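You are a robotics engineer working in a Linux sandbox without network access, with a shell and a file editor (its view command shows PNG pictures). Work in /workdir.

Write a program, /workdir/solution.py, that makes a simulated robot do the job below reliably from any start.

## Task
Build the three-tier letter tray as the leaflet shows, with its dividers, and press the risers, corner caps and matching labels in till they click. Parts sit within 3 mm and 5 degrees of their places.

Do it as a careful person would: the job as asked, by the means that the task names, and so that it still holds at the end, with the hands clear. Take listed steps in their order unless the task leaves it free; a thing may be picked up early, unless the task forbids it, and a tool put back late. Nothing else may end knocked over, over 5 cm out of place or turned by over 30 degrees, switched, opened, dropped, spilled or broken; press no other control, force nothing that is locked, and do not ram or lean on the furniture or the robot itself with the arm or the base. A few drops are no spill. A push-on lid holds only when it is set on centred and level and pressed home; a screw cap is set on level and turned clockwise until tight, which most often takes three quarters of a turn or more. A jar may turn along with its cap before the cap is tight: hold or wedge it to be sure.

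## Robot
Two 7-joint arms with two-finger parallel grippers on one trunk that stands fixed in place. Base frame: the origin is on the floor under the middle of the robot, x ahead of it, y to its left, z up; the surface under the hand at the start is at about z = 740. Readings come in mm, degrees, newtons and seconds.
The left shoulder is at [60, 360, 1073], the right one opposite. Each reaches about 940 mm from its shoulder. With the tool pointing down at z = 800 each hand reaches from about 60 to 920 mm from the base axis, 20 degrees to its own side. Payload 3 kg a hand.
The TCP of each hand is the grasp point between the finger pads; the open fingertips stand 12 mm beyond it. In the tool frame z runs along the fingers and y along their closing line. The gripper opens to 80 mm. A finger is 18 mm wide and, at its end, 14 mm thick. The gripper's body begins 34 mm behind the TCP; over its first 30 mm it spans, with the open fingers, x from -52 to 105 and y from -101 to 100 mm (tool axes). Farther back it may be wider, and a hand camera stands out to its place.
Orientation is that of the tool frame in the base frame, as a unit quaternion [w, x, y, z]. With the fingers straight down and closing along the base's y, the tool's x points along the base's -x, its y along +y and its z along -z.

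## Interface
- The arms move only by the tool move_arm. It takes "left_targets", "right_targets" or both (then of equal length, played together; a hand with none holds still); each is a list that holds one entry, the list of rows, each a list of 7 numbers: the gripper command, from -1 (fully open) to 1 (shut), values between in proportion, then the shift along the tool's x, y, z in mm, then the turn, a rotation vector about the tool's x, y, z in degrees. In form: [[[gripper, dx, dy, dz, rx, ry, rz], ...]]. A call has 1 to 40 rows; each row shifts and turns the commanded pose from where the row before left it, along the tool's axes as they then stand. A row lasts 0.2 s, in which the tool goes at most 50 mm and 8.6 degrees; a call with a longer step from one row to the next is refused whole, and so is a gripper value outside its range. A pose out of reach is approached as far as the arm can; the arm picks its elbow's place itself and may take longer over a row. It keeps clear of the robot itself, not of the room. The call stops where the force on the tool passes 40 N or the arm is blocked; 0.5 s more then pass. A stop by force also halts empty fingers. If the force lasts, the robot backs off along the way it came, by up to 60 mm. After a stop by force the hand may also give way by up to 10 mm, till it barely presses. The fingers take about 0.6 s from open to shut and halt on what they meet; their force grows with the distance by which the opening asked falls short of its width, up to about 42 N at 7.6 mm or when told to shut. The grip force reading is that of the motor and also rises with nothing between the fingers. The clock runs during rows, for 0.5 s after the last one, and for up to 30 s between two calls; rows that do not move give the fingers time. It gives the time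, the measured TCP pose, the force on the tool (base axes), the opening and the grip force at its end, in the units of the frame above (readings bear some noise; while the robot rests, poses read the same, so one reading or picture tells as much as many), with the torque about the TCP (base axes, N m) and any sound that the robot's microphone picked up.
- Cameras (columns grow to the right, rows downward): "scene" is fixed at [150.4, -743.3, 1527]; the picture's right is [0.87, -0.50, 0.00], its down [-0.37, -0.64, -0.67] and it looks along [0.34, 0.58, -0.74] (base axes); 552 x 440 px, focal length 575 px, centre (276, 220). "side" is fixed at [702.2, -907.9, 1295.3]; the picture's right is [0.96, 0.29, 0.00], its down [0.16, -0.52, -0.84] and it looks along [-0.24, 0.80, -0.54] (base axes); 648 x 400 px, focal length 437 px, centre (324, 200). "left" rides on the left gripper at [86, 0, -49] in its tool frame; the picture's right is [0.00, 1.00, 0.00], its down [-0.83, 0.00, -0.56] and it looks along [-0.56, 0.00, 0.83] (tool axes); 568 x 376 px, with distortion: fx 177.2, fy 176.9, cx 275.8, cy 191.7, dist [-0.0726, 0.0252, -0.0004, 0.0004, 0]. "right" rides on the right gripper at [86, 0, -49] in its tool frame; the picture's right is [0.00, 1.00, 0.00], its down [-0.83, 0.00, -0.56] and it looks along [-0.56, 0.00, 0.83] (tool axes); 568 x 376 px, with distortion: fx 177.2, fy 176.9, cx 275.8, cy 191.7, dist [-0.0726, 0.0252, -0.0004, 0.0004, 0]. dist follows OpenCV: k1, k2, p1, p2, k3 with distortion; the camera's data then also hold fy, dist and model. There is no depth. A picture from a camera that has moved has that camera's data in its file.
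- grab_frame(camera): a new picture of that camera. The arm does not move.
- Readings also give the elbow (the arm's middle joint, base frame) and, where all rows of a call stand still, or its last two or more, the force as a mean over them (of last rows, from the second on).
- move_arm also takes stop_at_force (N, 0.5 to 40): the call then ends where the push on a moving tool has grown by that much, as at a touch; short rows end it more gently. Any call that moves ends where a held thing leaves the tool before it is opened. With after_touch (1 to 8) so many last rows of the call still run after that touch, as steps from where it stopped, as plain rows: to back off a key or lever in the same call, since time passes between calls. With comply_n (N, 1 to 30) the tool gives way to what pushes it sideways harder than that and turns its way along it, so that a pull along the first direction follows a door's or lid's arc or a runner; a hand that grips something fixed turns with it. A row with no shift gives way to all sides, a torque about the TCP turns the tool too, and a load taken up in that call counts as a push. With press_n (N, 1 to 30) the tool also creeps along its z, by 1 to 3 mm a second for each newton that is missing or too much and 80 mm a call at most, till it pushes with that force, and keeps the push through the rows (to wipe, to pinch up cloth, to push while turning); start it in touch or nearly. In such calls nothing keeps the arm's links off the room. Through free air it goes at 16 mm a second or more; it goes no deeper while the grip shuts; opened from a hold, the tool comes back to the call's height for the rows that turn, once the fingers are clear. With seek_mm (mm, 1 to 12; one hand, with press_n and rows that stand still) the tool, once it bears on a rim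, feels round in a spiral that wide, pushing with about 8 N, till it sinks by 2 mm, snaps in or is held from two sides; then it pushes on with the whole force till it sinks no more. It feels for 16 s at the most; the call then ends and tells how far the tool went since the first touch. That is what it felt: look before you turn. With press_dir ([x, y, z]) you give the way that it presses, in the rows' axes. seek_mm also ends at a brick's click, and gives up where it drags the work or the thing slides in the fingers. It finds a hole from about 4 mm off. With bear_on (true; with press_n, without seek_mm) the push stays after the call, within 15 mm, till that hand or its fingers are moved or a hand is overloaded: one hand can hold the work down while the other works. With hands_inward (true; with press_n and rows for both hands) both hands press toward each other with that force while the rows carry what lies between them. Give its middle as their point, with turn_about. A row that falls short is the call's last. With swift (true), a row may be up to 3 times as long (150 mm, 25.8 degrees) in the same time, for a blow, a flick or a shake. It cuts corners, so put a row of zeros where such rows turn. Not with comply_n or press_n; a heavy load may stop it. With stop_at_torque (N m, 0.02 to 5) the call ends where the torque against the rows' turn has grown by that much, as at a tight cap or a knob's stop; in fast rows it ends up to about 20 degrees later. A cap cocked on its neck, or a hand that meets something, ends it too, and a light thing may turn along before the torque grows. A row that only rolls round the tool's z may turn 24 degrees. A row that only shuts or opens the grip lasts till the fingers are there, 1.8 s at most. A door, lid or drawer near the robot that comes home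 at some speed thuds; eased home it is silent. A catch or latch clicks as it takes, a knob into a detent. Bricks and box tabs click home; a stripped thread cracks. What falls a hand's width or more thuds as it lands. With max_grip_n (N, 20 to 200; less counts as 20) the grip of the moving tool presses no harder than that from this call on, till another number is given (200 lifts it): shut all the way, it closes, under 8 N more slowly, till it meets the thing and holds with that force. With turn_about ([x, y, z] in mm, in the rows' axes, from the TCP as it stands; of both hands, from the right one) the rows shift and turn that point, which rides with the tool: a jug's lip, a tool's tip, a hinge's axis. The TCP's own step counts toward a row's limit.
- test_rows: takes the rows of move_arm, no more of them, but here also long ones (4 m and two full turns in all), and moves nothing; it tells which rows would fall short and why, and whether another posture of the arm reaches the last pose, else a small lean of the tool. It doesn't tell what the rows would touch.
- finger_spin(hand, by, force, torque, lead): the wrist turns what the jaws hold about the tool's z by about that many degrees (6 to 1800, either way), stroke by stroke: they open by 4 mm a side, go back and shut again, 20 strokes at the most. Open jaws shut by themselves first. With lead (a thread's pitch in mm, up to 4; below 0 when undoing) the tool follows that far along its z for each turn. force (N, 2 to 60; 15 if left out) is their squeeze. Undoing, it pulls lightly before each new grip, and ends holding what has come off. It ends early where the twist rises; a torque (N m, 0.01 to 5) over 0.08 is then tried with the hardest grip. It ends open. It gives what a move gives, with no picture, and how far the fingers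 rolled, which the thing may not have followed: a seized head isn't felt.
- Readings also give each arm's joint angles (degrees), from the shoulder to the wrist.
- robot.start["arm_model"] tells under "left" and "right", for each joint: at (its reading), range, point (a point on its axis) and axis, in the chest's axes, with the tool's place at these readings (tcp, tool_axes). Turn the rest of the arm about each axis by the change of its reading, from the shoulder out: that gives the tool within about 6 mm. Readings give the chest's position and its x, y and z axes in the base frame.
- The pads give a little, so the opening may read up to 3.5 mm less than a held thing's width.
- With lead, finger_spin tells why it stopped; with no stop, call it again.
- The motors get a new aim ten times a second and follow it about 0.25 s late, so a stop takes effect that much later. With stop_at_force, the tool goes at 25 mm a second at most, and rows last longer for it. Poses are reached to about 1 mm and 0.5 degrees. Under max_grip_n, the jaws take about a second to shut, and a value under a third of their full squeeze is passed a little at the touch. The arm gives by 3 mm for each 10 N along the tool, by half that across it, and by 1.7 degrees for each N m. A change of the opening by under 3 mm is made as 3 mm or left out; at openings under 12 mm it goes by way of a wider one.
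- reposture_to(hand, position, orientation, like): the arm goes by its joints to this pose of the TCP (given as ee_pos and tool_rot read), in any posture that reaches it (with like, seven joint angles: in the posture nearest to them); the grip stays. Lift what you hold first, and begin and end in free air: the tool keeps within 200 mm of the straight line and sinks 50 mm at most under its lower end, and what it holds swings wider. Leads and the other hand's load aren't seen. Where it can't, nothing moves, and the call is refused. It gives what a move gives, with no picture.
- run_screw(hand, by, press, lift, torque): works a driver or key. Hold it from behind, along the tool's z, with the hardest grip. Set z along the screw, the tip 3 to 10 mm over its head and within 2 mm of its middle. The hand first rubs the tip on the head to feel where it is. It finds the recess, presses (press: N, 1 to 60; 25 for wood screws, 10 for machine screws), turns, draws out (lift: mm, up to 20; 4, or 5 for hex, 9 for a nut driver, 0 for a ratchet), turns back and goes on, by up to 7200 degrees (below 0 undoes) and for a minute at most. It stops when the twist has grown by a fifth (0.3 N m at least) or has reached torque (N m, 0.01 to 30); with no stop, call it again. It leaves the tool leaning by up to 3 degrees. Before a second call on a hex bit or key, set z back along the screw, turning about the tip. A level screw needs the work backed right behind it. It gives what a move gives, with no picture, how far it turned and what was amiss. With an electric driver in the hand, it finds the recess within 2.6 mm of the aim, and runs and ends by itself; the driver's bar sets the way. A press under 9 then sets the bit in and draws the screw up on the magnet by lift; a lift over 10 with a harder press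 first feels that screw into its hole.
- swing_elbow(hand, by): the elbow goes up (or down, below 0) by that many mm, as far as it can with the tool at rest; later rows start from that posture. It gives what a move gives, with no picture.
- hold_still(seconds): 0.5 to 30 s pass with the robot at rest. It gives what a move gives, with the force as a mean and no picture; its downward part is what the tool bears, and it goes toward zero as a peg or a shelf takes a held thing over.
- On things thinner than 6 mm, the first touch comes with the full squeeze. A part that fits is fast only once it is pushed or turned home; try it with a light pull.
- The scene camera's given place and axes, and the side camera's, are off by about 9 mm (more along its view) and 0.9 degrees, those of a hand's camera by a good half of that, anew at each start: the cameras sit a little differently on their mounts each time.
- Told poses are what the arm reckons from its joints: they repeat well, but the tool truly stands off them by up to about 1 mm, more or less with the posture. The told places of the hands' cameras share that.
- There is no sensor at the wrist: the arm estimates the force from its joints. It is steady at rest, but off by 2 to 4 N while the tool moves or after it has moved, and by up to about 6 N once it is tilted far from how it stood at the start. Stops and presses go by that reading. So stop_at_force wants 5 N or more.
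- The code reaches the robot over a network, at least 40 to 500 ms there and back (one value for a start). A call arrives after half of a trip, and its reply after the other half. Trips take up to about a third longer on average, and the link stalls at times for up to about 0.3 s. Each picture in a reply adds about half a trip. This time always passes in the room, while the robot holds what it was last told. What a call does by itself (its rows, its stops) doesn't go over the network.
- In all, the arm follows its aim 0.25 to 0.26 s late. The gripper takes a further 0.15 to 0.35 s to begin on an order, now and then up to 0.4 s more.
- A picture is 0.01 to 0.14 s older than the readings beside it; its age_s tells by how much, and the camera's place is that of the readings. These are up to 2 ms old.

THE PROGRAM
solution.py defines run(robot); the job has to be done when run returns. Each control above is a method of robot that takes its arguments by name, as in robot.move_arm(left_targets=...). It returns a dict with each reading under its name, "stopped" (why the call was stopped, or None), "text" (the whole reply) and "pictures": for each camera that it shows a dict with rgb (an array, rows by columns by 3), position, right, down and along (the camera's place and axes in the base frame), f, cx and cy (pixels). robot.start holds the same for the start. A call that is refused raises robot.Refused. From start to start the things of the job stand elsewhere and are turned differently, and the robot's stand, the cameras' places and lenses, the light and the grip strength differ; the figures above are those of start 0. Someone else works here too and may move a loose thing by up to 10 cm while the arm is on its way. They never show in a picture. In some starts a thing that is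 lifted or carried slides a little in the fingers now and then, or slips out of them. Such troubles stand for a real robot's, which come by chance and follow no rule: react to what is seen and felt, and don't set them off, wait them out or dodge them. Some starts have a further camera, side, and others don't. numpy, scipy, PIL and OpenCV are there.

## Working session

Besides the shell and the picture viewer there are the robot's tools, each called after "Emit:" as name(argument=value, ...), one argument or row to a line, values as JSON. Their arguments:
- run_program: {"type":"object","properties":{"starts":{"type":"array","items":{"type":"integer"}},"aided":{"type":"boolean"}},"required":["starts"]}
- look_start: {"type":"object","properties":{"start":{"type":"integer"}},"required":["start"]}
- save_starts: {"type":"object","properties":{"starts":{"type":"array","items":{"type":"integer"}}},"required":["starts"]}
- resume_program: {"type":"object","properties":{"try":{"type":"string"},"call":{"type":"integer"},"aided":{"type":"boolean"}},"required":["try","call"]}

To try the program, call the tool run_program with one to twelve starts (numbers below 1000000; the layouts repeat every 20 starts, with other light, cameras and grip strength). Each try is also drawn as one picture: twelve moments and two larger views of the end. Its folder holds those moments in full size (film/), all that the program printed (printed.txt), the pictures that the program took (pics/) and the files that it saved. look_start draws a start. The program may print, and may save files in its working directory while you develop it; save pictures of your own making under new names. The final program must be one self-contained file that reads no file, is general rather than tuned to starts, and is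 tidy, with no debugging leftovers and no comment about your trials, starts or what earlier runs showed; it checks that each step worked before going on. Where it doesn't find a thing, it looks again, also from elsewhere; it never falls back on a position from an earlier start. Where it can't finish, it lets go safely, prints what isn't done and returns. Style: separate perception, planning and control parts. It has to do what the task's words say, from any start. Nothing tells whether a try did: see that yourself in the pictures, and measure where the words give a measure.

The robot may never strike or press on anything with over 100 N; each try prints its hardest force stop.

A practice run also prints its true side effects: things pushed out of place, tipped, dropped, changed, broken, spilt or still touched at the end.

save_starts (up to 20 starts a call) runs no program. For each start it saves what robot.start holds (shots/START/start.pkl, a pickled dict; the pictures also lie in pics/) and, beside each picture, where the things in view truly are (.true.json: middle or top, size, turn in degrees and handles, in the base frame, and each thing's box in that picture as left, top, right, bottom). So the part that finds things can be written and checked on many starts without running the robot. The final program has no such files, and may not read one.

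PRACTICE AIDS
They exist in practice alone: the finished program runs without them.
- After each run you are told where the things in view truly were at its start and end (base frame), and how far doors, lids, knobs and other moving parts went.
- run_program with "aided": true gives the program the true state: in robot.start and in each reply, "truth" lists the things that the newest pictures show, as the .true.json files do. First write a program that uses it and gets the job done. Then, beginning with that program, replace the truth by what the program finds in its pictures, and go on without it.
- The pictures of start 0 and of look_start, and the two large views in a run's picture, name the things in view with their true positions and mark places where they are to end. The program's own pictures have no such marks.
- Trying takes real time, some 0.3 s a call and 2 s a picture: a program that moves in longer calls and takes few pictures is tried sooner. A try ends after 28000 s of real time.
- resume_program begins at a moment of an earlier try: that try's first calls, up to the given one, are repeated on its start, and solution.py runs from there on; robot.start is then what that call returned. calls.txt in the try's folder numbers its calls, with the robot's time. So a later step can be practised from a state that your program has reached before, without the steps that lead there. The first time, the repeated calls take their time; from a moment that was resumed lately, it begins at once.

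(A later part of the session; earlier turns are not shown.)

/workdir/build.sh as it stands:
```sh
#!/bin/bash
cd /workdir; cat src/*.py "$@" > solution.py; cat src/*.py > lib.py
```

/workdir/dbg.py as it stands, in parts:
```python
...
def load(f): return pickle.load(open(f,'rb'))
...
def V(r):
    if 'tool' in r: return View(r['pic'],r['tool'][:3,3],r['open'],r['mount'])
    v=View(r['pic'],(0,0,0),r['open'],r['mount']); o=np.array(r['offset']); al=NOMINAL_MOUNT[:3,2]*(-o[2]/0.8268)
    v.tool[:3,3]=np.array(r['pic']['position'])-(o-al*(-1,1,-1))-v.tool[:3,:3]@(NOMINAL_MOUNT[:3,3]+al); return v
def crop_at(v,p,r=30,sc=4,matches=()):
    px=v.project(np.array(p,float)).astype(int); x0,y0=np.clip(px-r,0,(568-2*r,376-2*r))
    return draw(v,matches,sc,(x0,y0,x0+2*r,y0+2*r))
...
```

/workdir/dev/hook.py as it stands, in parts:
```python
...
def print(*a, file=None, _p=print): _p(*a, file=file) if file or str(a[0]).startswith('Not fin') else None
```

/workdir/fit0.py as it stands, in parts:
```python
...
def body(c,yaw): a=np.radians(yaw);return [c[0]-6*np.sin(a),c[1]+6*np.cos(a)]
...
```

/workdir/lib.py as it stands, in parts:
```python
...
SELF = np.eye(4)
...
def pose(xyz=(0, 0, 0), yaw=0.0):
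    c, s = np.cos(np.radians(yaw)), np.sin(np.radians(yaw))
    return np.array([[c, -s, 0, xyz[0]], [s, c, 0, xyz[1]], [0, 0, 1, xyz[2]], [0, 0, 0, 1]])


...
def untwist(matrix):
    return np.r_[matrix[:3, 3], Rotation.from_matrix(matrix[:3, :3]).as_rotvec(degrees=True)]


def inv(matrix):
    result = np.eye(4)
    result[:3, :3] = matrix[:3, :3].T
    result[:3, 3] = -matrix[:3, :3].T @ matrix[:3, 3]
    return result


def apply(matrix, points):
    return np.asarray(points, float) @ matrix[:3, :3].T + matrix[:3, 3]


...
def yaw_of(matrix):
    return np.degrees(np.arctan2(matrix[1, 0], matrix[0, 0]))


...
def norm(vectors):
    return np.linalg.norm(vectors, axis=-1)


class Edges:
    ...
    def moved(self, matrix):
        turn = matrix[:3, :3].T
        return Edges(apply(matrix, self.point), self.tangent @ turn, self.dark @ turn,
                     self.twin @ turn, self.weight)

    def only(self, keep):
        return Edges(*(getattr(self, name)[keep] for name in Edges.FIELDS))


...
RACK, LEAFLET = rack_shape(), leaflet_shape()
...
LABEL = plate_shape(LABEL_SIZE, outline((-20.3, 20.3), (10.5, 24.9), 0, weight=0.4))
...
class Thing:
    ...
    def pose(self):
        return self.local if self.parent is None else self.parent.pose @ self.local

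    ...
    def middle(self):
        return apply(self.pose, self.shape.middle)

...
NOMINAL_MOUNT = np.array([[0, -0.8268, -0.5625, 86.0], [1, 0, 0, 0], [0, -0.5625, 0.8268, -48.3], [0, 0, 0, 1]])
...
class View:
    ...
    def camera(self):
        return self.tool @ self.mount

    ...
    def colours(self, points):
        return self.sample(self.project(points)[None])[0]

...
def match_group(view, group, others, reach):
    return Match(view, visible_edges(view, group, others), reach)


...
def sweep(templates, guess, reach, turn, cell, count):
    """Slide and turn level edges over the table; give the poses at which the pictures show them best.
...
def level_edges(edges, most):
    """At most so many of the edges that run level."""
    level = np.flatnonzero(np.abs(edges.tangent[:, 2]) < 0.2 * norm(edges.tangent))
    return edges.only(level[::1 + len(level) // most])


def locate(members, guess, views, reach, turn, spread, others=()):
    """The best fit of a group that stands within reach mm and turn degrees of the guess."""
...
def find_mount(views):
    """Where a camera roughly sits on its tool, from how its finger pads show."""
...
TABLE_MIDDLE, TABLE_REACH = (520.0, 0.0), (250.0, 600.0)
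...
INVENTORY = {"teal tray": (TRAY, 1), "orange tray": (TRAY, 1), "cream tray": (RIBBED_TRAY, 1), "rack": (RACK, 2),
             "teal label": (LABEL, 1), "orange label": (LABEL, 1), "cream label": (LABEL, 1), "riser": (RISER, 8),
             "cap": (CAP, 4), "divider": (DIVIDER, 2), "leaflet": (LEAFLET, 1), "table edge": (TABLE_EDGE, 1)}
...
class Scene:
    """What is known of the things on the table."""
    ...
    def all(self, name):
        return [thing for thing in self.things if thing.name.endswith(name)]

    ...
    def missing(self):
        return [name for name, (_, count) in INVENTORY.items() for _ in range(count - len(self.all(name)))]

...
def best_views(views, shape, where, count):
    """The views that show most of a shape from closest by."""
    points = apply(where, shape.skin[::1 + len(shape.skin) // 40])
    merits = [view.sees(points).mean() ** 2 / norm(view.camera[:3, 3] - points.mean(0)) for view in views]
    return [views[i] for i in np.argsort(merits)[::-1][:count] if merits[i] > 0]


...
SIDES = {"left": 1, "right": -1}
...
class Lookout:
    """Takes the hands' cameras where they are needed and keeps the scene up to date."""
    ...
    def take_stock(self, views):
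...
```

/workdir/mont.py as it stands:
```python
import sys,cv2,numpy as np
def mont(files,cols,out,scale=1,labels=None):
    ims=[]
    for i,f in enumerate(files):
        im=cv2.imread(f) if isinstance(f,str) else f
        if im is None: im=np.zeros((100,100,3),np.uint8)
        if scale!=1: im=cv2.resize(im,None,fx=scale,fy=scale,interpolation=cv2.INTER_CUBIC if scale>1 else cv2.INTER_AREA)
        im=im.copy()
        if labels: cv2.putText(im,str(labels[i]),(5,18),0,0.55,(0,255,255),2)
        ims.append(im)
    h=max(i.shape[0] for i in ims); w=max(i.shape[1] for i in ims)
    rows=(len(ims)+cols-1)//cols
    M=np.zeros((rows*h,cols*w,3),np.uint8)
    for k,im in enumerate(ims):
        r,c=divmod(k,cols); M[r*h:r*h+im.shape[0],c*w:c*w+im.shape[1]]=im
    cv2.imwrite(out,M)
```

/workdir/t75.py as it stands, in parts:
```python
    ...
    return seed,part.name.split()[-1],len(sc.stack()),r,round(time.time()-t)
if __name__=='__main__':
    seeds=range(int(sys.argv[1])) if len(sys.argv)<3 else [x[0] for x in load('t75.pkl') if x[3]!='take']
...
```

Emit:
run_program(
  starts=[320,322,324,326,331,334,336,337,339,333],
  aided=true,
)

```text
start 320: the program ran to its end; ended at 1592 s after 853 calls; force stops 0; side effects: none; picture: runs/031_start320/film.png
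truly, at the start (base frame, mm): teal letter tray middle [540.0, -30.0, 756.0], turned -90.0 degrees; orange letter tray middle [617.0, 400.0, 755.0], turned 33.0 degrees; cream letter tray middle [451.0, -414.0, 755.0], turned -173.0 degrees; tray divider middle [578.0, 177.0, 765.0], turned 0.0 degrees; tray divider middle [578.0, -237.0, 765.0], turned 0.0 degrees; aluminium riser middle [375.0, 123.0, 777.0], turned -90.0 degrees; aluminium riser middle [375.0, -183.0, 777.0], turned -90.0 degrees; aluminium riser middle [425.0, 123.0, 777.0], turned -90.0 degrees; aluminium riser middle [425.0, -183.0, 777.0], turned -90.0 degrees; teal label tab middle [372.0, 177.0, 760.0], turned 0.0 degrees; aluminium riser middle [475.0, 123.0, 777.0], turned -90.0 degrees; aluminium riser middle [475.0, -183.0, 777.0], turned -90.0 degrees; aluminium riser middle [525.0, 123.0, 777.0], turned -90.0 degrees; aluminium riser middle [525.0, -183.0, 777.0], turned -90.0 degrees; orange label tab middle [372.0, -237.0, 760.0], turned 0.0 degrees; corner cap middle [575.0, 123.0, 756.0], turned -90.0 degrees
truly, at the end (base frame, mm): teal letter tray middle [540.0, -30.0, 756.0], turned -92.0 degrees; orange letter tray middle [540.0, -30.0, 829.0], turned -92.0 degrees; cream letter tray middle [540.0, -30.0, 901.0], turned -92.0 degrees; tray divider middle [516.0, -29.0, 909.0], turned -92.0 degrees; tray divider middle [585.0, -31.0, 909.0], turned 88.0 degrees; aluminium riser middle [646.0, 55.0, 795.0], turned 28.0 degrees; aluminium riser middle [646.0, 55.0, 867.0], turned -92.0 degrees; aluminium riser middle [450.0, 61.0, 795.0], turned -122.0 degrees; aluminium riser middle [641.0, -121.0, 867.0], turned -92.0 degrees; teal label tab middle [430.0, -26.0,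 762.0], turned -92.0 degrees; aluminium riser middle [450.0, 61.0, 867.0], turned 72.0 degrees; aluminium riser middle [445.0, -115.0, 795.0], turned -137.0 degrees; aluminium riser middle [445.0, -115.0, 867.0], turned -110.0 degrees; aluminium riser middle [641.0, -121.0, 795.0], turned -93.0 degrees; orange label tab middle [430.0, -27.0, 834.0], turned 88.0 degrees; corner cap middle [450.0, 61.0, 918.0], turned -16.0 degrees

start 322: the program ran to its end; ended at 1495 s after 876 calls; force stops 0; side effects: none; picture: runs/031_start322/film.png
truly, at the start (base frame, mm): teal letter tray middle [490.0, 70.0, 756.0], turned -90.0 degrees; orange letter tray middle [507.0, 461.0, 755.0], turned -162.0 degrees; cream letter tray middle [503.0, -370.0, 755.0], turned 7.0 degrees; tray divider middle [534.0, 268.0, 765.0], turned -4.0 degrees; tray divider middle [528.0, -137.0, 765.0], turned 0.0 degrees; aluminium riser middle [327.0, 228.0, 777.0], turned -94.0 degrees; aluminium riser middle [325.0, -83.0, 777.0], turned -90.0 degrees; aluminium riser middle [377.0, 225.0, 777.0], turned -94.0 degrees; aluminium riser middle [375.0, -83.0, 777.0], turned -90.0 degrees; teal label tab middle [328.0, 282.0, 760.0], turned -4.0 degrees; aluminium riser middle [427.0, 222.0, 777.0], turned -94.0 degrees; aluminium riser middle [425.0, -83.0, 777.0], turned -90.0 degrees; aluminium riser middle [477.0, 218.0, 777.0], turned -94.0 degrees; aluminium riser middle [475.0, -83.0, 777.0], turned -90.0 degrees; orange label tab middle [322.0, -137.0, 760.0], turned 0.0 degrees; corner cap middle [527.0, 215.0, 756.0], turned -94.0 degrees
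truly, at the end (base frame, mm): teal letter tray middle [493.0, 71.0, 756.0], turned -91.0 degrees; orange letter tray middle [493.0, 71.0, 829.0], turned -91.0 degrees; cream letter tray middle [492.0, 70.0, 901.0], turned -91.0 degrees; tray divider middle [468.0, 70.0, 909.0], turned -91.0 degrees; tray divider middle [537.0, 69.0, 909.0], turned 89.0 degrees; aluminium riser middle [598.0, 157.0, 795.0], turned 44.0 degrees; aluminium riser middle [398.0, -15.0, 795.0], turned -61.0 degrees; aluminium riser middle [598.0, 157.0, 867.0], turned -76.0 degrees; aluminium riser middle [594.0, -19.0, 867.0], turned 43.0 degrees; teal label tab middle [383.0, 74.0, 762.0], turned -91.0 degrees; aluminium riser middle [402.0, 161.0, 795.0], turned -106.0 degrees; aluminium riser middle [402.0, 161.0, 867.0], turned -91.0 degrees; aluminium riser middle [594.0, -19.0, 795.0], turned 73.0 degrees; aluminium riser middle [398.0, -15.0, 867.0], turned 179.0 degrees; orange label tab middle [382.0, 73.0, 834.0], turned 89.0 degrees; corner cap middle [401.0, 160.0, 918.0], turned -16.0 degrees

start 324: the program ran to its end; ended at 2028 s after 1045 calls; force stops 0; side effects: none; picture: runs/031_start324/film.png
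truly, at the start (base frame, mm): teal letter tray middle [490.0, 70.0, 756.0], turned -90.0 degrees; orange letter tray middle [493.0, 456.0, 755.0], turned -92.0 degrees; cream letter tray middle [458.0, -336.0, 755.0], turned -7.0 degrees; tray divider middle [534.0, 260.0, 765.0], turned 1.0 degrees; tray divider middle [528.0, -137.0, 765.0], turned 0.0 degrees; aluminium riser middle [332.0, 202.0, 777.0], turned -89.0 degrees; aluminium riser middle [325.0, -83.0, 777.0], turned -90.0 degrees; aluminium riser middle [382.0, 203.0, 777.0], turned -89.0 degrees; aluminium riser middle [375.0, -83.0, 777.0], turned -90.0 degrees; teal label tab middle [328.0, 256.0, 760.0], turned 1.0 degrees; aluminium riser middle [432.0, 204.0, 777.0], turned -89.0 degrees; aluminium riser middle [425.0, -83.0, 777.0], turned -90.0 degrees; aluminium riser middle [482.0, 205.0, 777.0], turned -89.0 degrees; aluminium riser middle [475.0, -83.0, 777.0], turned -90.0 degrees; orange label tab middle [322.0, -137.0, 760.0], turned 0.0 degrees; corner cap middle [524.0, 325.0, 749.0], turned -96.0 degrees
truly, at the end (base frame, mm): teal letter tray middle [492.0, 71.0, 756.0], turned -91.0 degrees; orange letter tray middle [492.0, 71.0, 829.0], turned -91.0 degrees; cream letter tray middle [492.0, 72.0, 901.0], turned -91.0 degrees; tray divider middle [467.0, 73.0, 909.0], turned -91.0 degrees; tray divider middle [492.0, -44.0, 741.0], turned 0.0 degrees; aluminium riser middle [597.0, 157.0, 795.0], turned 43.0 degrees; aluminium riser middle [596.0, 158.0, 867.0], turned -106.0 degrees; aluminium riser middle [593.0, -19.0, 795.0], turned 135.0 degrees; aluminium riser middle [593.0, -18.0, 867.0], turned -91.0 degrees; teal label tab middle [382.0, 73.0, 762.0], turned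 -91.0 degrees; aluminium riser middle [401.0, 160.0, 795.0], turned -62.0 degrees; aluminium riser middle [400.0, 161.0, 867.0], turned -89.0 degrees; aluminium riser middle [398.0, -15.0, 795.0], turned -92.0 degrees; aluminium riser middle [397.0, -15.0, 867.0], turned -91.0 degrees; orange label tab middle [381.0, 73.0, 834.0], turned 89.0 degrees; corner cap middle [596.0, 158.0, 918.0], turned 82.0 degrees

start 326: the program ran to its end; ended at 1962 s after 1036 calls; force stops 0; side effects: none; picture: runs/031_start326/film.png
truly, at the start (base frame, mm): teal letter tray middle [490.0, 20.0, 756.0], turned -87.0 degrees; orange letter tray middle [504.0, 480.0, 755.0], turned 130.0 degrees; cream letter tray middle [439.0, -376.0, 755.0], turned 74.0 degrees; tray divider middle [527.0, 230.0, 765.0], turned 1.0 degrees; tray divider middle [528.0, -187.0, 765.0], turned 0.0 degrees; aluminium riser middle [325.0, 174.0, 777.0], turned -89.0 degrees; aluminium riser middle [325.0, -133.0, 777.0], turned -90.0 degrees; aluminium riser middle [375.0, 174.0, 777.0], turned -89.0 degrees; aluminium riser middle [375.0, -133.0, 777.0], turned -90.0 degrees; teal label tab middle [321.0, 228.0, 760.0], turned 1.0 degrees; aluminium riser middle [425.0, 175.0, 777.0], turned -89.0 degrees; aluminium riser middle [425.0, -133.0, 777.0], turned -90.0 degrees; aluminium riser middle [475.0, 176.0, 777.0], turned -89.0 degrees; aluminium riser middle [475.0, -133.0, 777.0], turned -90.0 degrees; orange label tab middle [322.0, -187.0, 760.0], turned 0.0 degrees; corner cap middle [454.0, 285.0, 749.0], turned 38.0 degrees
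truly, at the end (base frame, mm): teal letter tray middle [535.0, -2.0, 756.0], turned -88.0 degrees; orange letter tray middle [535.0, -3.0, 829.0], turned -88.0 degrees; cream letter tray middle [535.0, -3.0, 901.0], turned -88.0 degrees; tray divider middle [505.0, 141.0, 749.0], turned 0.0 degrees; tray divider middle [581.0, -2.0, 909.0], turned 92.0 degrees; aluminium riser middle [636.0, 89.0, 795.0], turned -103.0 degrees; aluminium riser middle [636.0, 89.0, 867.0], turned 38.0 degrees; aluminium riser middle [440.0, 83.0, 795.0], turned -119.0 degrees; aluminium riser middle [641.0, -87.0, 867.0], turned 46.0 degrees; teal label tab middle [425.0, -6.0, 762.0], turned -88.0 degrees; aluminium riser middle [440.0, 82.0, 867.0], turned -43.0 degrees; aluminium riser middle [445.0, -93.0, 795.0], turned -178.0 degrees; aluminium riser middle [445.0, -94.0, 867.0], turned -59.0 degrees; aluminium riser middle [641.0, -86.0, 795.0], turned -88.0 degrees; orange label tab middle [425.0, -6.0, 834.0], turned 92.0 degrees; corner cap middle [440.0, 82.0, 918.0], turned -80.0 degrees

start 331: the simulator could not run this start; take another

start 334: the program ran to its end; ended at 100 s after 51 calls; force stops 1, the hardest at 40 N; side effects: none; picture: runs/031_start334/film.png
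truly, at the start (base frame, mm): teal letter tray middle [455.0, -25.0, 756.0], turned -97.0 degrees; orange letter tray middle [471.0, 381.0, 755.0], turned 153.0 degrees; cream letter tray middle [463.0, -430.0, 755.0], turned 79.0 degrees; tray divider middle [528.0, 177.0, 765.0], turned 0.0 degrees; tray divider middle [528.0, -237.0, 765.0], turned 0.0 degrees; aluminium riser middle [325.0, 123.0, 777.0], turned -90.0 degrees; aluminium riser middle [325.0, -183.0, 777.0], turned -90.0 degrees; aluminium riser middle [375.0, 123.0, 777.0], turned -90.0 degrees; aluminium riser middle [375.0, -183.0, 777.0], turned -90.0 degrees; teal label tab middle [322.0, 177.0, 760.0], turned 0.0 degrees; aluminium riser middle [425.0, 123.0, 777.0], turned -90.0 degrees; aluminium riser middle [425.0, -183.0, 777.0], turned -90.0 degrees; aluminium riser middle [475.0, 123.0, 777.0], turned -90.0 degrees; aluminium riser middle [475.0, -183.0, 777.0], turned -90.0 degrees; orange label tab middle [322.0, -237.0, 760.0], turned 0.0 degrees; corner cap middle [525.0, 123.0, 756.0], turned -90.0 degrees
truly, at the end (base frame, mm): teal letter tray middle [455.0, -25.0, 756.0], turned -97.0 degrees; orange letter tray middle [471.0, 381.0, 755.0], turned 153.0 degrees; cream letter tray middle [463.0, -430.0, 755.0], turned 79.0 degrees; tray divider middle [528.0, 179.0, 765.0], turned 0.0 degrees; tray divider middle [528.0, -237.0, 765.0], turned 0.0 degrees; aluminium riser middle [325.0, 123.0, 777.0], turned -90.0 degrees; aluminium riser middle [325.0, -183.0, 777.0], turned -90.0 degrees; aluminium riser middle [375.0, 123.0, 777.0], turned -90.0 degrees; aluminium riser middle [375.0, -183.0, 777.0], turned -90.0 degrees; teal label tab middle [322.0, 177.0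, 760.0], turned 0.0 degrees; aluminium riser middle [425.0, 123.0, 777.0], turned -90.0 degrees; aluminium riser middle [425.0, -183.0, 777.0], turned -90.0 degrees; aluminium riser middle [475.0, 123.0, 777.0], turned -90.0 degrees; aluminium riser middle [475.0, -183.0, 777.0], turned -90.0 degrees; orange label tab middle [322.0, -237.0, 760.0], turned 0.0 degrees; corner cap middle [525.0, 123.0, 756.0], turned -90.0 degrees
Not finished, because the left hand met something. Left to fit: riser, riser, teal label, riser, riser, orange tray, riser, riser, orange label, riser, riser, cream tray, cap, cap, cream label, cap, cap, divider, divider

start 336: the program ran to its end; ended at 3806 s after 1741 calls; force stops 2, the hardest at 43 N; side effects: none; picture: runs/031_start336/film.png
truly, at the start (base frame, mm): teal letter tray middle [479.0, 19.0, 756.0], turned -85.0 degrees; orange letter tray middle [500.0, 464.0, 755.0], turned 116.0 degrees; cream letter tray middle [441.0, -418.0, 755.0], turned 17.0 degrees; tray divider middle [525.0, 217.0, 765.0], turned -1.0 degrees; tray divider middle [538.0, -180.0, 765.0], turned -1.0 degrees; aluminium riser middle [321.0, 167.0, 777.0], turned -91.0 degrees; aluminium riser middle [336.0, -121.0, 777.0], turned -91.0 degrees; aluminium riser middle [371.0, 166.0, 777.0], turned -91.0 degrees; aluminium riser middle [386.0, -122.0, 777.0], turned -91.0 degrees; teal label tab middle [319.0, 221.0, 760.0], turned -1.0 degrees; aluminium riser middle [421.0, 165.0, 777.0], turned -91.0 degrees; aluminium riser middle [436.0, -123.0, 777.0], turned -91.0 degrees; aluminium riser middle [471.0, 164.0, 777.0], turned -91.0 degrees; aluminium riser middle [486.0, -125.0, 777.0], turned -91.0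 degrees; orange label tab middle [332.0, -175.0, 760.0], turned -1.0 degrees; corner cap middle [521.0, 163.0, 756.0], turned -91.0 degrees
truly, at the end (base frame, mm): teal letter tray middle [318.0, 67.0, 755.0], turned -92.0 degrees; orange letter tray middle [317.0, 67.0, 828.0], turned -92.0 degrees; cream letter tray middle [438.0, 296.0, 766.0], turned 0.0 degrees; tray divider middle [438.0, 272.0, 776.0], turned 0.0 degrees; tray divider middle [476.0, -78.0, 751.0], turned 4.0 degrees; aluminium riser middle [425.0, 150.0, 795.0], turned 27.0 degrees; aluminium riser middle [423.0, 151.0, 867.0], turned 48.0 degrees; aluminium riser middle [227.0, 159.0, 865.0], turned -122.0 degrees; aluminium riser middle [417.0, -25.0, 795.0], turned -20.0 degrees; teal label tab middle [208.0, 71.0, 760.0], turned -92.0 degrees; aluminium riser middle [220.0, -17.0, 864.0], turned -8.0 degrees; aluminium riser middle [221.0, -17.0, 792.0], turned 178.0 degrees; aluminium riser middle [229.0, 159.0, 792.0], turned 177.0 degrees; aluminium riser middle [416.0, -25.0, 867.0], turned -153.0 degrees; orange label tab middle [207.0, 72.0, 832.0], turned -93.0 degrees; corner cap middle [526.0, 400.0, 773.0], turned 45.0 degrees

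start 337: the simulator could not run this start; take another

start 339: the program ran to its end; ended at 2358 s after 1166 calls; force stops 1, the hardest at 40 N; side effects: none; picture: runs/031_start339/film.png
truly, at the start (base frame, mm): teal letter tray middle [525.0, 53.0, 756.0], turned 87.0 degrees; orange letter tray middle [524.0, 485.0, 755.0], turned 38.0 degrees; cream letter tray middle [462.0, -315.0, 755.0], turned 106.0 degrees; tray divider middle [528.0, 277.0, 765.0], turned 0.0 degrees; tray divider middle [528.0, -137.0, 765.0], turned 0.0 degrees; aluminium riser middle [325.0, 223.0, 777.0], turned -90.0 degrees; aluminium riser middle [325.0, -83.0, 777.0], turned -90.0 degrees; aluminium riser middle [375.0, 223.0, 777.0], turned -90.0 degrees; aluminium riser middle [375.0, -83.0, 777.0], turned -90.0 degrees; teal label tab middle [322.0, 277.0, 760.0], turned 0.0 degrees; aluminium riser middle [425.0, 223.0, 777.0], turned -90.0 degrees; aluminium riser middle [425.0, -83.0, 777.0], turned -90.0 degrees; aluminium riser middle [475.0, 223.0, 777.0], turned -90.0 degrees; aluminium riser middle [475.0, -83.0, 777.0], turned -90.0 degrees; orange label tab middle [322.0, -137.0, 760.0], turned 0.0 degrees; corner cap middle [493.0, 192.0, 749.0], turned -86.0 degrees
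truly, at the end (base frame, mm): teal letter tray middle [569.0, 94.0, 756.0], turned 87.0 degrees; orange letter tray middle [569.0, 95.0, 829.0], turned 87.0 degrees; cream letter tray middle [569.0, 96.0, 901.0], turned 87.0 degrees; tray divider middle [523.0, 97.0, 909.0], turned -92.0 degrees; tray divider middle [566.0, -22.0, 741.0], turned -3.0 degrees; aluminium riser middle [665.0, 179.0, 867.0], turned 116.0 degrees; aluminium riser middle [461.0, 12.0, 867.0], turned -70.0 degrees; aluminium riser middle [469.0, 188.0, 867.0], turned -167.0 degrees; aluminium riser middle [657.0, 2.0, 795.0], turned -77.0 degrees; teal label tab middle [322.0, 277.0, 760.0], turned 0.0 degrees; aluminium riser middle [657.0, 3.0, 867.0], turned -137.0 degrees; aluminium riser middle [461.0, 11.0, 795.0], turned 118.0 degrees; aluminium riser middle [665.0, 178.0, 795.0], turned 41.0 degrees; aluminium riser middle [469.0, 187.0, 795.0], turned -33.0 degrees; orange label tab middle [322.0, -137.0, 760.0], turned 0.0 degrees; corner cap middle [461.0, 12.0, 918.0], turned 75.0 degrees

start 333: the program ran to its end; ended at 4082 s after 1775 calls; force stops 1, the hardest at 40 N; side effects: none; picture: runs/031_start333/film.png
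truly, at the start (base frame, mm): teal letter tray middle [488.0, 15.0, 756.0], turned -93.0 degrees; orange letter tray middle [447.0, 453.0, 755.0], turned 104.0 degrees; cream letter tray middle [469.0, -449.0, 755.0], turned -140.0 degrees; tray divider middle [534.0, 226.0, 765.0], turned 0.0 degrees; tray divider middle [528.0, -187.0, 765.0], turned 0.0 degrees; aluminium riser middle [331.0, 170.0, 777.0], turned -90.0 degrees; aluminium riser middle [325.0, -133.0, 777.0], turned -90.0 degrees; aluminium riser middle [381.0, 171.0, 777.0], turned -90.0 degrees; aluminium riser middle [375.0, -133.0, 777.0], turned -90.0 degrees; teal label tab middle [328.0, 224.0, 760.0], turned 0.0 degrees; aluminium riser middle [431.0, 171.0, 777.0], turned -90.0 degrees; aluminium riser middle [425.0, -133.0, 777.0], turned -90.0 degrees; aluminium riser middle [481.0, 172.0, 777.0], turned -90.0 degrees; aluminium riser middle [475.0, -133.0, 777.0], turned -90.0 degrees; orange label tab middle [322.0, -187.0, 760.0], turned 0.0 degrees; corner cap middle [526.0, 259.0, 749.0], turned 175.0 degrees
truly, at the end (base frame, mm): teal letter tray middle [393.0, 1.0, 756.0], turned -93.0 degrees; orange letter tray middle [393.0, 0.0, 829.0], turned -93.0 degrees; cream letter tray middle [393.0, 0.0, 901.0], turned -93.0 degrees; tray divider middle [369.0, 1.0, 909.0], turned -93.0 degrees; tray divider middle [439.0, -2.0, 909.0], turned -93.0 degrees; aluminium riser middle [500.0, 84.0, 795.0], turned 26.0 degrees; aluminium riser middle [500.0, 83.0, 867.0], turned 113.0 degrees; aluminium riser middle [305.0, 94.0, 795.0], turned -108.0 degrees; aluminium riser middle [295.0, -82.0, 795.0], turned -63.0 degrees; teal label tab middle [283.0, 7.0, 762.0], turned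 -93.0 degrees; aluminium riser middle [305.0, 93.0, 867.0], turned -168.0 degrees; aluminium riser middle [491.0, -93.0, 867.0], turned -138.0 degrees; aluminium riser middle [296.0, -83.0, 867.0], turned -168.0 degrees; aluminium riser middle [491.0, -92.0, 795.0], turned -94.0 degrees; orange label tab middle [283.0, 6.0, 834.0], turned 87.0 degrees; corner cap middle [492.0, -93.0, 918.0], turned 82.0 degrees
```

```bash
cd /workdir; cat runs/031_start334/log.txt | cut -c1-250; tail -4 runs/031_start334/joints.txt; python lg.py -q runs/031_start339 | cut -c1-330
```

```text
[46]   cap 0.21 [519.36 128.75 748.69] tilt 90 yaw 90
[49]   # ['stopped in row 7 (left hand): the force on the tool passed its limit at 40 N (the readings are from after the stop); the commanded pose is now the measured one']
[49] TROUBLE the left hand met something
45 move_arm [472, 124, 782, 25, 23, 4, 141, -5, 17, 34] [390, -610, 1050, -35, -22, -2, 145, -1, 57, -1]
49 move_arm [531, 150, 796, 14, 25, 9, 133, -9, 23, 1] [390, -610, 1050, -35, -22, -2, 145, -1, 57, -1]
50 move_arm [389, 611, 1048, -22, -22, -15, 145, -6, 57, 3] [390, -610, 1050, -35, -22, -2, 145, -1, 57, -1]
51 reposture_to [390, 610, 1050, -35, -22, -2, 145, -1, 57, -1] [390, -610, 1050, -35, -22, -2, 145, -1, 57, -1]
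== runs/031_start339
[93] cap l l24 w17  SETDOWN t765.6
[150] riser l l0 w13  t1.1 p*-0.2 OK F0.11@645,-500,768 F0.05@610,120,752 F0.23@671,-437,765 F0.0@542,132,759 F0.0@451,-50,763 F0.0@574,557,752 F0.0@422,-254,770 F0.0@376,-269,768 F0.0@518,-252,762 F0.0@357,-346,758 F0.0@483,-227,757 F0.07@493,149,767 !![373]LOST_is_not_to_be_found
[459] riser r l0 w13  !![469]DROP_riser_[543._-48._868.] F0.85@543,-48,771
[493] riser l l36 w14  SETDOWN t808.4 F0.83@422,410,771
[547] riser l l0 w13  t6.3 p:1.1 p*-0.3 OK F0.0@652,-493,773 F0.0@671,-422,747 F0.0@494,-157,766 F0.1@639,59,830 F0.13@521,278,753 F0.27@588,-30,829 F0.19@416,91,833 F0.22@626,8,834 F0.0@516,-246,765 F0.0@537,-254,760 F0.14@428,-23,825 F0.17@456,-25,821 !![771]LOST_is_not_to_be_found
[955] cap r l12 w17  !![965]DROP_cap_[521._-60._910.] !![1000]SLID_2_True_[45._47.]
[1003] cap r l0 w18  !![1005]has_moved !![1007]SLID_0_False_[0._0.]
[1008] cap l l24 w17  t1.2 p*-0.0 OK !![1036]SLID_0_False_[0._0.] !![1036]no_plan !![1036]SLID_0_False_[0._0.] !![1036]no_plan !![1036]SLID_0_False_[0._0.] !![1036]no_plan !![1036]SLID_0_False_[0._0.] !![1036]no_plan !![1036]SLID_0_False_[0._0.] !![1036]no_plan !![1036]SLID_0_False_[0._0.] !![1036]no_plan !![1036]SLID_0_False_[0
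[1037] divider r l0 w2  !![1047]DROP_divider_[569._-4._943.] F0.84@565,-8,742 !![1070]SLID_0_False_[0._0.] !![1070]no_plan !![1070]SLID_0_False_[0._0.] !![1070]no_plan !![1070]SLID_0_False_[0._0.] !![1070]no_plan !![1070]SLID_0_False_[0._0.] !![1070]no_plan !![1070]SLID_0_False_[0._0.] !![1070]no_plan !![1070]SLID_0_False_[0._0.
[1085] divider l l0 w2  SETDOWN t780.3 F0.95@540,415,742 !![1122]SLID_3_True_[-1._19.] !![1122]no_plan
[1126] divider l l0 w37 HAND t753.0 t1.5 p:1.4 OK
```

```bash
cd /workdir && cat > t78.py <<'E'
# show survey views of a run with believed scene overlaid
from dbg import *
import sys,glob
d='runs/'+sys.argv[1].replace('/','_start'); fs=sorted(glob.glob(d+'/v*.pkl')); R=[load(f) for f in fs[:14]]
print([(r['call'],r['side'],r['by'][-4:-1]) for r in R[9:]]); r=R[min(len(R)-1,int(sys.argv[2]))]
print([(n,p[:3,3].round().tolist(),round(yaw_of(p))) for n,p,par,row in r['scene']])
for s in SIDES: print(s,untwist([x for x in R if x['side']==s][-1]['mount']@inv(NOMINAL_MOUNT)))
ims=[np.ascontiguousarray(R[k]['pic']['rgb'][:,:,::-1]) for k in (0,1,3,5,6,8)]
cv2.imwrite('v/a.png',np.vstack([np.hstack(ims[:3]),np.hstack(ims[3:])]))
E
python t78.py 031/334 13; cp v/a.png v/b.png;  python t78.py 031/339 13
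```

```text
[(36, 'right', ['survey', 'tour', 'view_from']), (43, 'left', ['take_stock', 'inspect', 'view_from']), (46, 'left', ['take_stock', 'inspect', 'view_from'])]
[('cream tray', [457.0, -429.0, 740.0], 79), ('orange tray', [468.0, 376.0, 740.0], 153), ('teal tray', [460.0, -26.0, 742.0], -97), ('rack', [450.0, -210.0, 754.0], 0), ('rack', [724.0, -58.0, 754.0], -103), ('table edge', [242.0, 3.0, 740.0], 0), ('riser', [325.0, -183.0, 754.0], 0), ('riser', [375.0, -183.0, 754.0], 0), ('riser', [425.0, -183.0, 754.0], 0), ('riser', [475.0, -183.0, 754.0], 0), ('divider', [528.0, -237.0, 746.0], 0), ('orange label', [322.0, -237.0, 746.0], 0), ('riser', [715.0, 21.0, 754.0], -103), ('cap', [526.0, 124.0, 748.0], 0), ('cap', [576.0, 122.0, 748.0], 0), ('cap', [525.0, -183.0, 754.0], 0), ('cap', [608.0, -154.0, 748.0], 0)]
left [-2.47 -0.63  3.44 -0.08 -0.89  0.41]
right [-0.  0.  0.  0.  0.  0.]
[(36, 'right', ['survey', 'tour', 'view_from']), (43, 'left', ['take_stock', 'inspect', 'view_from']), (46, 'left', ['take_stock', 'inspect', 'view_from']), (53, 'right', ['take_stock', 'inspect', 'view_from']), (56, 'right', ['take_stock', 'inspect', 'view_from'])]
[('orange tray', [520.0, 489.0, 740.0], 38), ('cream tray', [457.0, -317.0, 740.0], 106), ('teal tray', [519.0, 53.0, 742.0], 87), ('rack', [449.0, 250.0, 754.0], 0), ('rack', [449.0, -110.0, 754.0], 0), ('table edge', [242.0, 0.0, 740.0], 0), ('riser', [324.0, 222.0, 754.0], 0), ('riser', [374.0, 223.0, 754.0], 0), ('riser', [424.0, 223.0, 754.0], 0), ('riser', [474.0, 223.0, 754.0], 0), ('divider', [527.0, 277.0, 746.0], 0), ('cream label', [321.0, 276.0, 746.0], 0), ('cream label', [400.0, 277.0, 746.0], 0), ('riser', [324.0, -84.0, 754.0], 0), ('riser', [374.0, -83.0, 754.0], 0), ('riser', [424.0, -83.0, 754.0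], 0), ('riser', [474.0, -83.0, 754.0], 0), ('divider', [527.0, -137.0, 746.0], 0), ('cream label', [321.0, -138.0, 746.0], 0), ('leaflet', [702.0, 50.0, 743.0], 1), ('cap', [574.0, 223.0, 754.0], 0), ('cap', [524.0, -83.0, 754.0], 0), ('cap', [493.0, 193.0, 747.0], 0), ('cap', [634.0, -94.0, 748.0], 0)]
left [ 1.88 -7.84 -1.39 -0.15  0.31  0.04]
right [ 0.5   3.36  1.86 -0.22 -0.21 -0.41]
```

View /workdir/v/b.png

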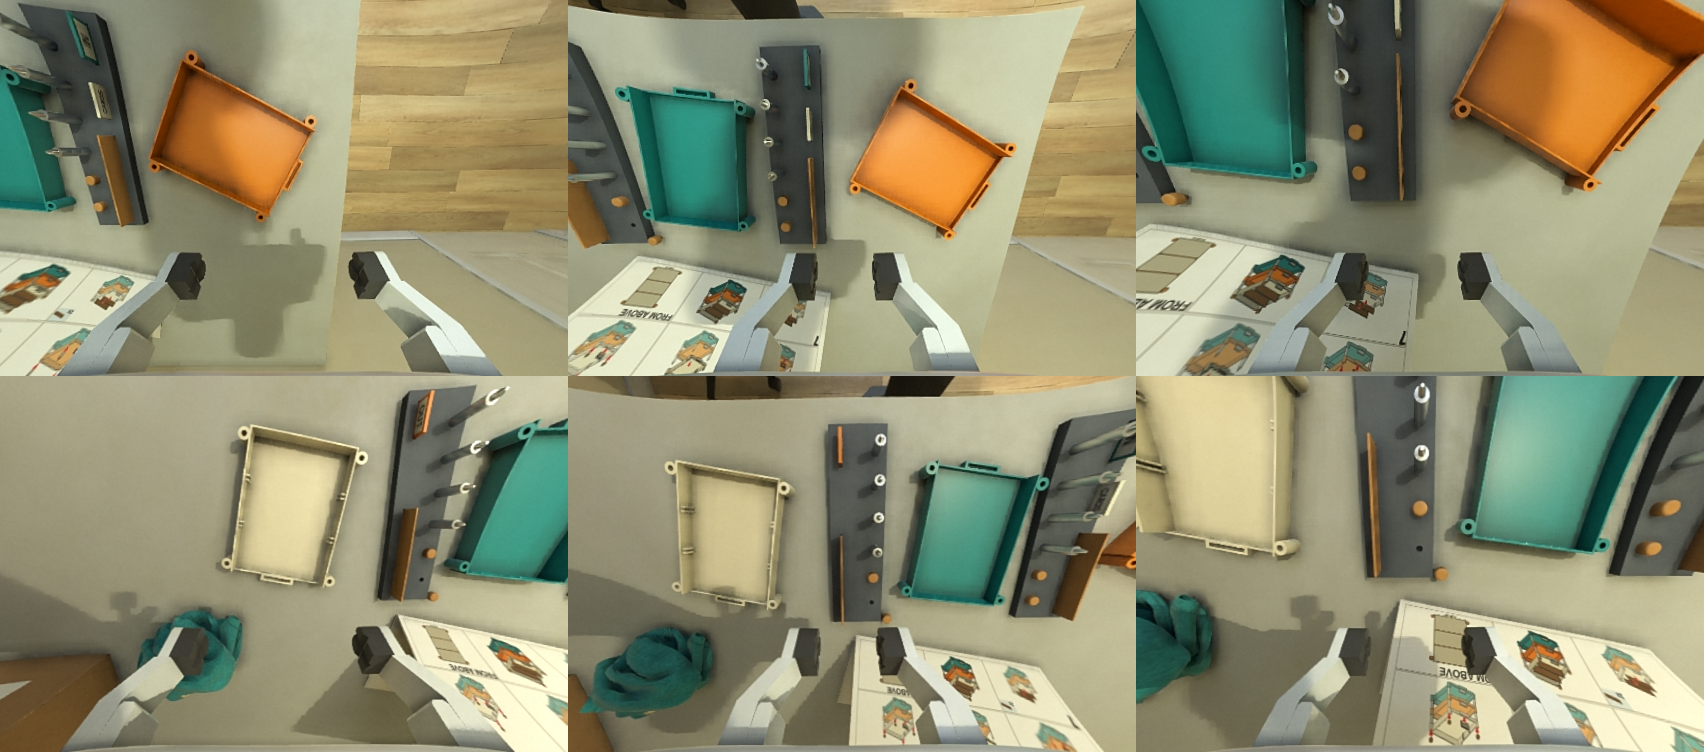

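View /workdir/v/a.png

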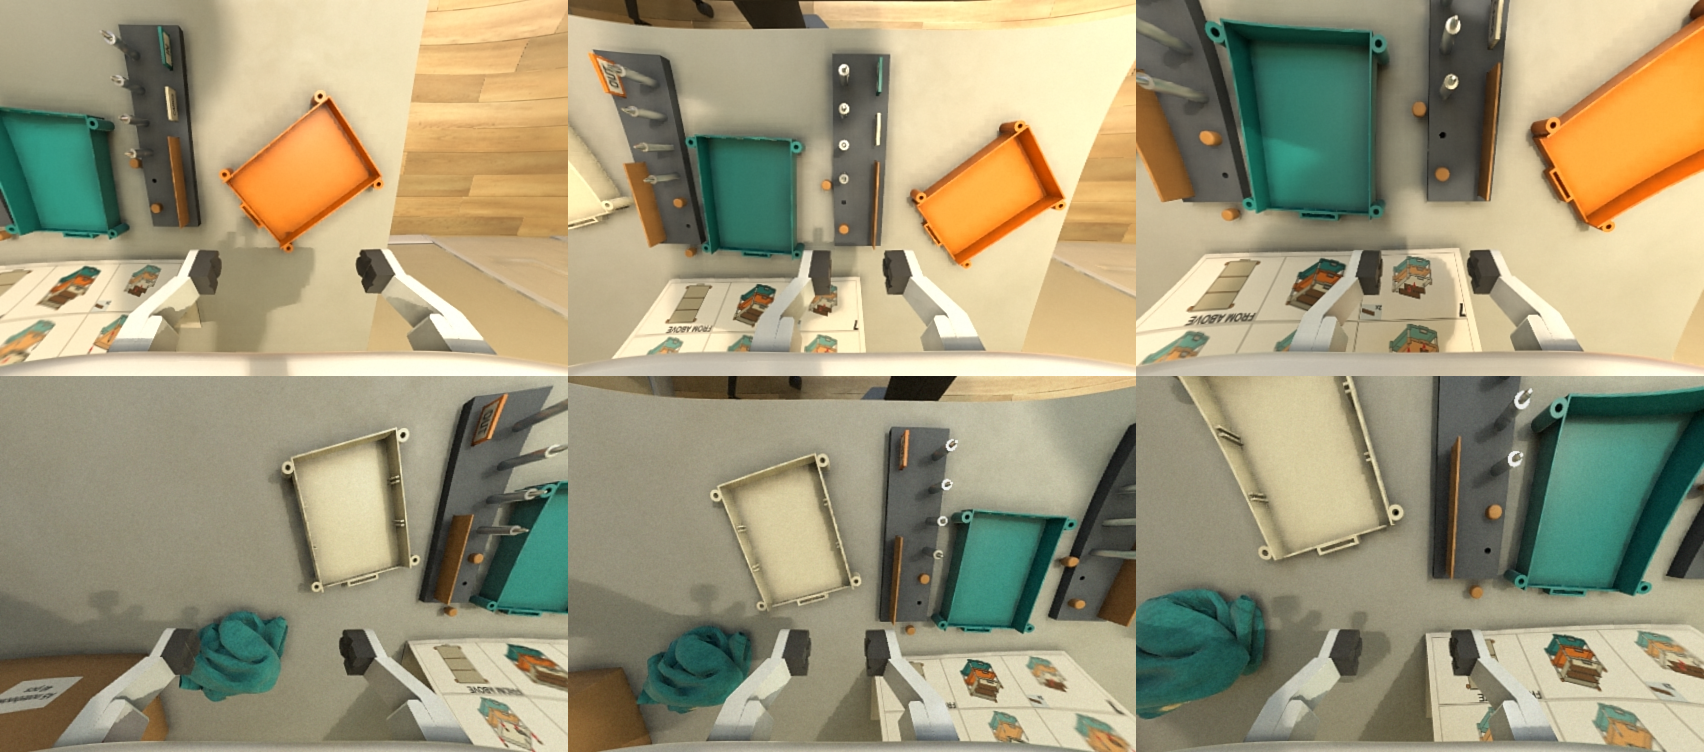

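```bash
cd /workdir && cat > t79.py <<'E'
# offline survey on all stored runs -> t79.pkl ; python t79.py [dirs...]
from dbg import *
import sys,glob,time,multiprocessing as mp, types, lib
def survey_views(d):
    R=[load(f) for f in sorted(glob.glob(d+'/v*.pkl'))[:10]]
    if len(R)<10 or any('survey' not in r.get('by',['survey']) for r in R) or R[0]['call']>12: return None,None
    views={s:[] for s in SIDES}
    for r in R: r['mount']=NOMINAL_MOUNT; views[r['side']].append(V(r))
    truth={}
    for r in R:
        for t in r['truth'] or []: truth[(t['name'],tuple(t['centre']))]=t
    return views,list(truth.values())
def survey(d):
    views,truth=survey_views(d)
    if not views: return None
    sc=Scene(); body=types.SimpleNamespace(scene=sc,arms={s:types.SimpleNamespace(mount=None) for s in SIDES}); lo=Lookout(body); lo.inspect=lambda cap:1
    for s in SIDES: body.arms[s].mount,_=find_mount(views[s])
    lo.take_stock(views); return sc,views,truth
def check(d):
    t0=time.time(); r=survey(d)
    if not r: return None
    sc,views,truth=r; bad=[]; errs=[]
    for t in truth:
        n=t['name'].replace('letter ','').replace('aluminium ','').replace('corner ','').replace(' tab','').replace('tray divider','divider')
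        if n not in INVENTORY: continue
        e=min([norm(x.middle[:2]-t['centre'][:2]) for x in sc.all(n)]+[999]); errs.append(e*(n!='cap'))
        if e>(9 if n=='cap' else 2.5): bad.append((n,round(e,1)))
    line=f"{d[5:]} {time.time()-t0:.0f}s err {max(errs+[0]):.1f} missing {sc.missing()} bad {bad[:4]}"
    return d,line,bool(sc.missing() or bad),[(t.name,t.pose,sc.things.index(t.parent) if t.parent else None,t.row) for t in sc.things],{s:[(v.tool,v.mount) for v in views[s]] for s in SIDES}
if __name__=='__main__':
    ds=['runs/'+a.replace('/','_start') for a in sys.argv[1:]] or sorted(glob.glob('runs/02[1-9]_*')+glob.glob('runs/0[3-9]*'))
    R=[r for r in mp.Pool(2).map(check,ds,1) if r]
    if len(sys.argv)<2: pickle.dump(R,open('t79.pkl','wb'))
    for r in R:
        if r[2] or len(sys.argv)>1: print(r[1])
    print(len(R),'surveys',sum(r[2] for r in R),'bad')
E
./build.sh; time OMP_NUM_THREADS=1 python t79.py 031/334 031/339 028/300
```

```text
031_start334 11s err 999.0 missing ['teal label', 'cream label', 'riser', 'riser', 'riser', 'divider', 'leaflet'] bad [('divider', np.float64(414.4)), ('riser', np.float64(306.1)), ('riser', np.float64(306.2)), ('teal label', 999)]
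031_start339 17s err 999.0 missing ['teal label', 'orange label'] bad [('teal label', 999), ('orange label', 999)]
028_start300 12s err 1.4 missing [] bad []
3 surveys 2 bad
real	0m23.176s
user	0m39.579s
sys	0m0.333s
```

```bash
cd /workdir && cat > t80.py <<'E'
from t79 import *
views,truth=survey_views('runs/031_start334')
for s in SIDES: print(s,untwist(find_mount(views[s])[0]@inv(NOMINAL_MOUNT)))
E=views['left']+views['right']; guess=pose((*TABLE_MIDDLE,754)); top=RACK.edges.only(RACK.edges.point[:,2]>-1)
for place in sweep([(level_edges(top.moved(guess),150),E)],guess,TABLE_REACH,90,5.0,14):
    near=best_views(E,RACK,place,3); f=locate([(RACK,SELF)],place,near,10,4,(5,5,1.5,.15,.15,2)); print(place[:2,3],round(yaw_of(place)),f.pose[:3,3].round(),round(f.score,2),round(f.support))
sc,views,truth=survey('runs/031_start339'); E=views['left']+views['right']; ims=[]
for l in sc.all('label'):
    near=best_views(best_views(E,RACK,l.parent.pose,4),LABEL,l.pose,2); pts=apply(l.pose,[(x,0,28) for x in range(-20,21,5)])
    for v in near:
        print(np.median(v.colours(pts),0),v.camera[:3,3]); ims.append(crop_at(v,l.middle,30,4,[match_group(v,[(LABEL,l.pose)],(),2)]))
cv2.imwrite('v/a.png',np.hstack(ims))
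E
OMP_NUM_THREADS=1 python t80.py
```

```text
left [-2.42 -0.63  3.43 -0.07 -0.21  0.39]
right [-3.03 -2.52  3.31 -0.08  0.39  0.6 ]
[445. 145.] 0 [447. 149. 753.] 0.57 843
[ 450. -210.] 0 [ 449. -211.  755.] 0.72 1026
[730.   0.] 83 [738.  -9. 756.] 0.34 462
[720. -50.] 80 [724. -58. 759.] 0.57 782
[740. -50.] -88 [744. -45. 755.] 0.28 345
[740. -50.] 90 [739. -50. 755.] 0.28 350
[735. -10.] 75 [738. -11. 751.] 0.45 603
[740.   0.] -90 [743.   3. 752.] 0.27 339
[750.  40.] 80 [750.  39. 755.] 0.35 452
[720. -50.] -90 [729. -49. 755.] 0.31 407
[745. -60.] 68 [735. -59. 753.] 0.31 401
[770. -70.] 80 [770. -70. 756.] 0.32 395
[535. 135.] -2 [545. 128. 752.] 0.31 451
[ 645. -170.] 0 [ 645. -182.  755.] 0.2 300
[144.73 188.12 162.79] [349.29 181.44 991.86]
[135.92 179.58 154.37] [ 429.05  222.09 1062.65]
[255.12 241.88 197.66] [349.29 181.44 991.86]
[261.34 262.1  226.48] [ 429.05  222.09 1062.65]
[229.31 160.31  95.91] [ 348.77 -187.54  987.76]
[236.29 172.27 113.37] [ 429.41 -228.04 1057.4 ]
```

View /workdir/v/a.png

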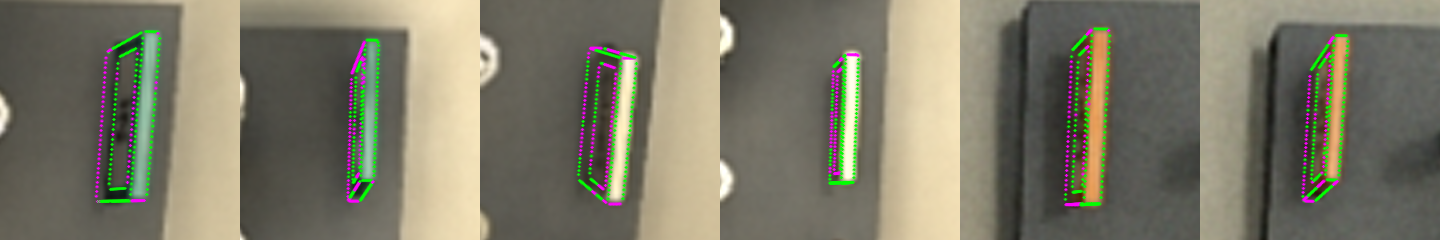

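```bash
cd /workdir && time OMP_NUM_THREADS=1 python t79.py | cut -c1-200
```

```text
022_start0 12s err 1.1 missing ['leaflet'] bad []
025_start200 12s err 1.5 missing ['leaflet'] bad []
031_start334 11s err 999.0 missing ['teal label', 'cream label', 'riser', 'riser', 'riser', 'divider', 'leaflet'] bad [('divider', np.float64(414.4)), ('riser', np.float64(306.1)), ('riser', np.float6
031_start339 17s err 999.0 missing ['teal label', 'orange label'] bad [('teal label', 999), ('orange label', 999)]
65 surveys 4 bad
real	7m2.592s
user	13m39.059s
sys	0m2.165s
```

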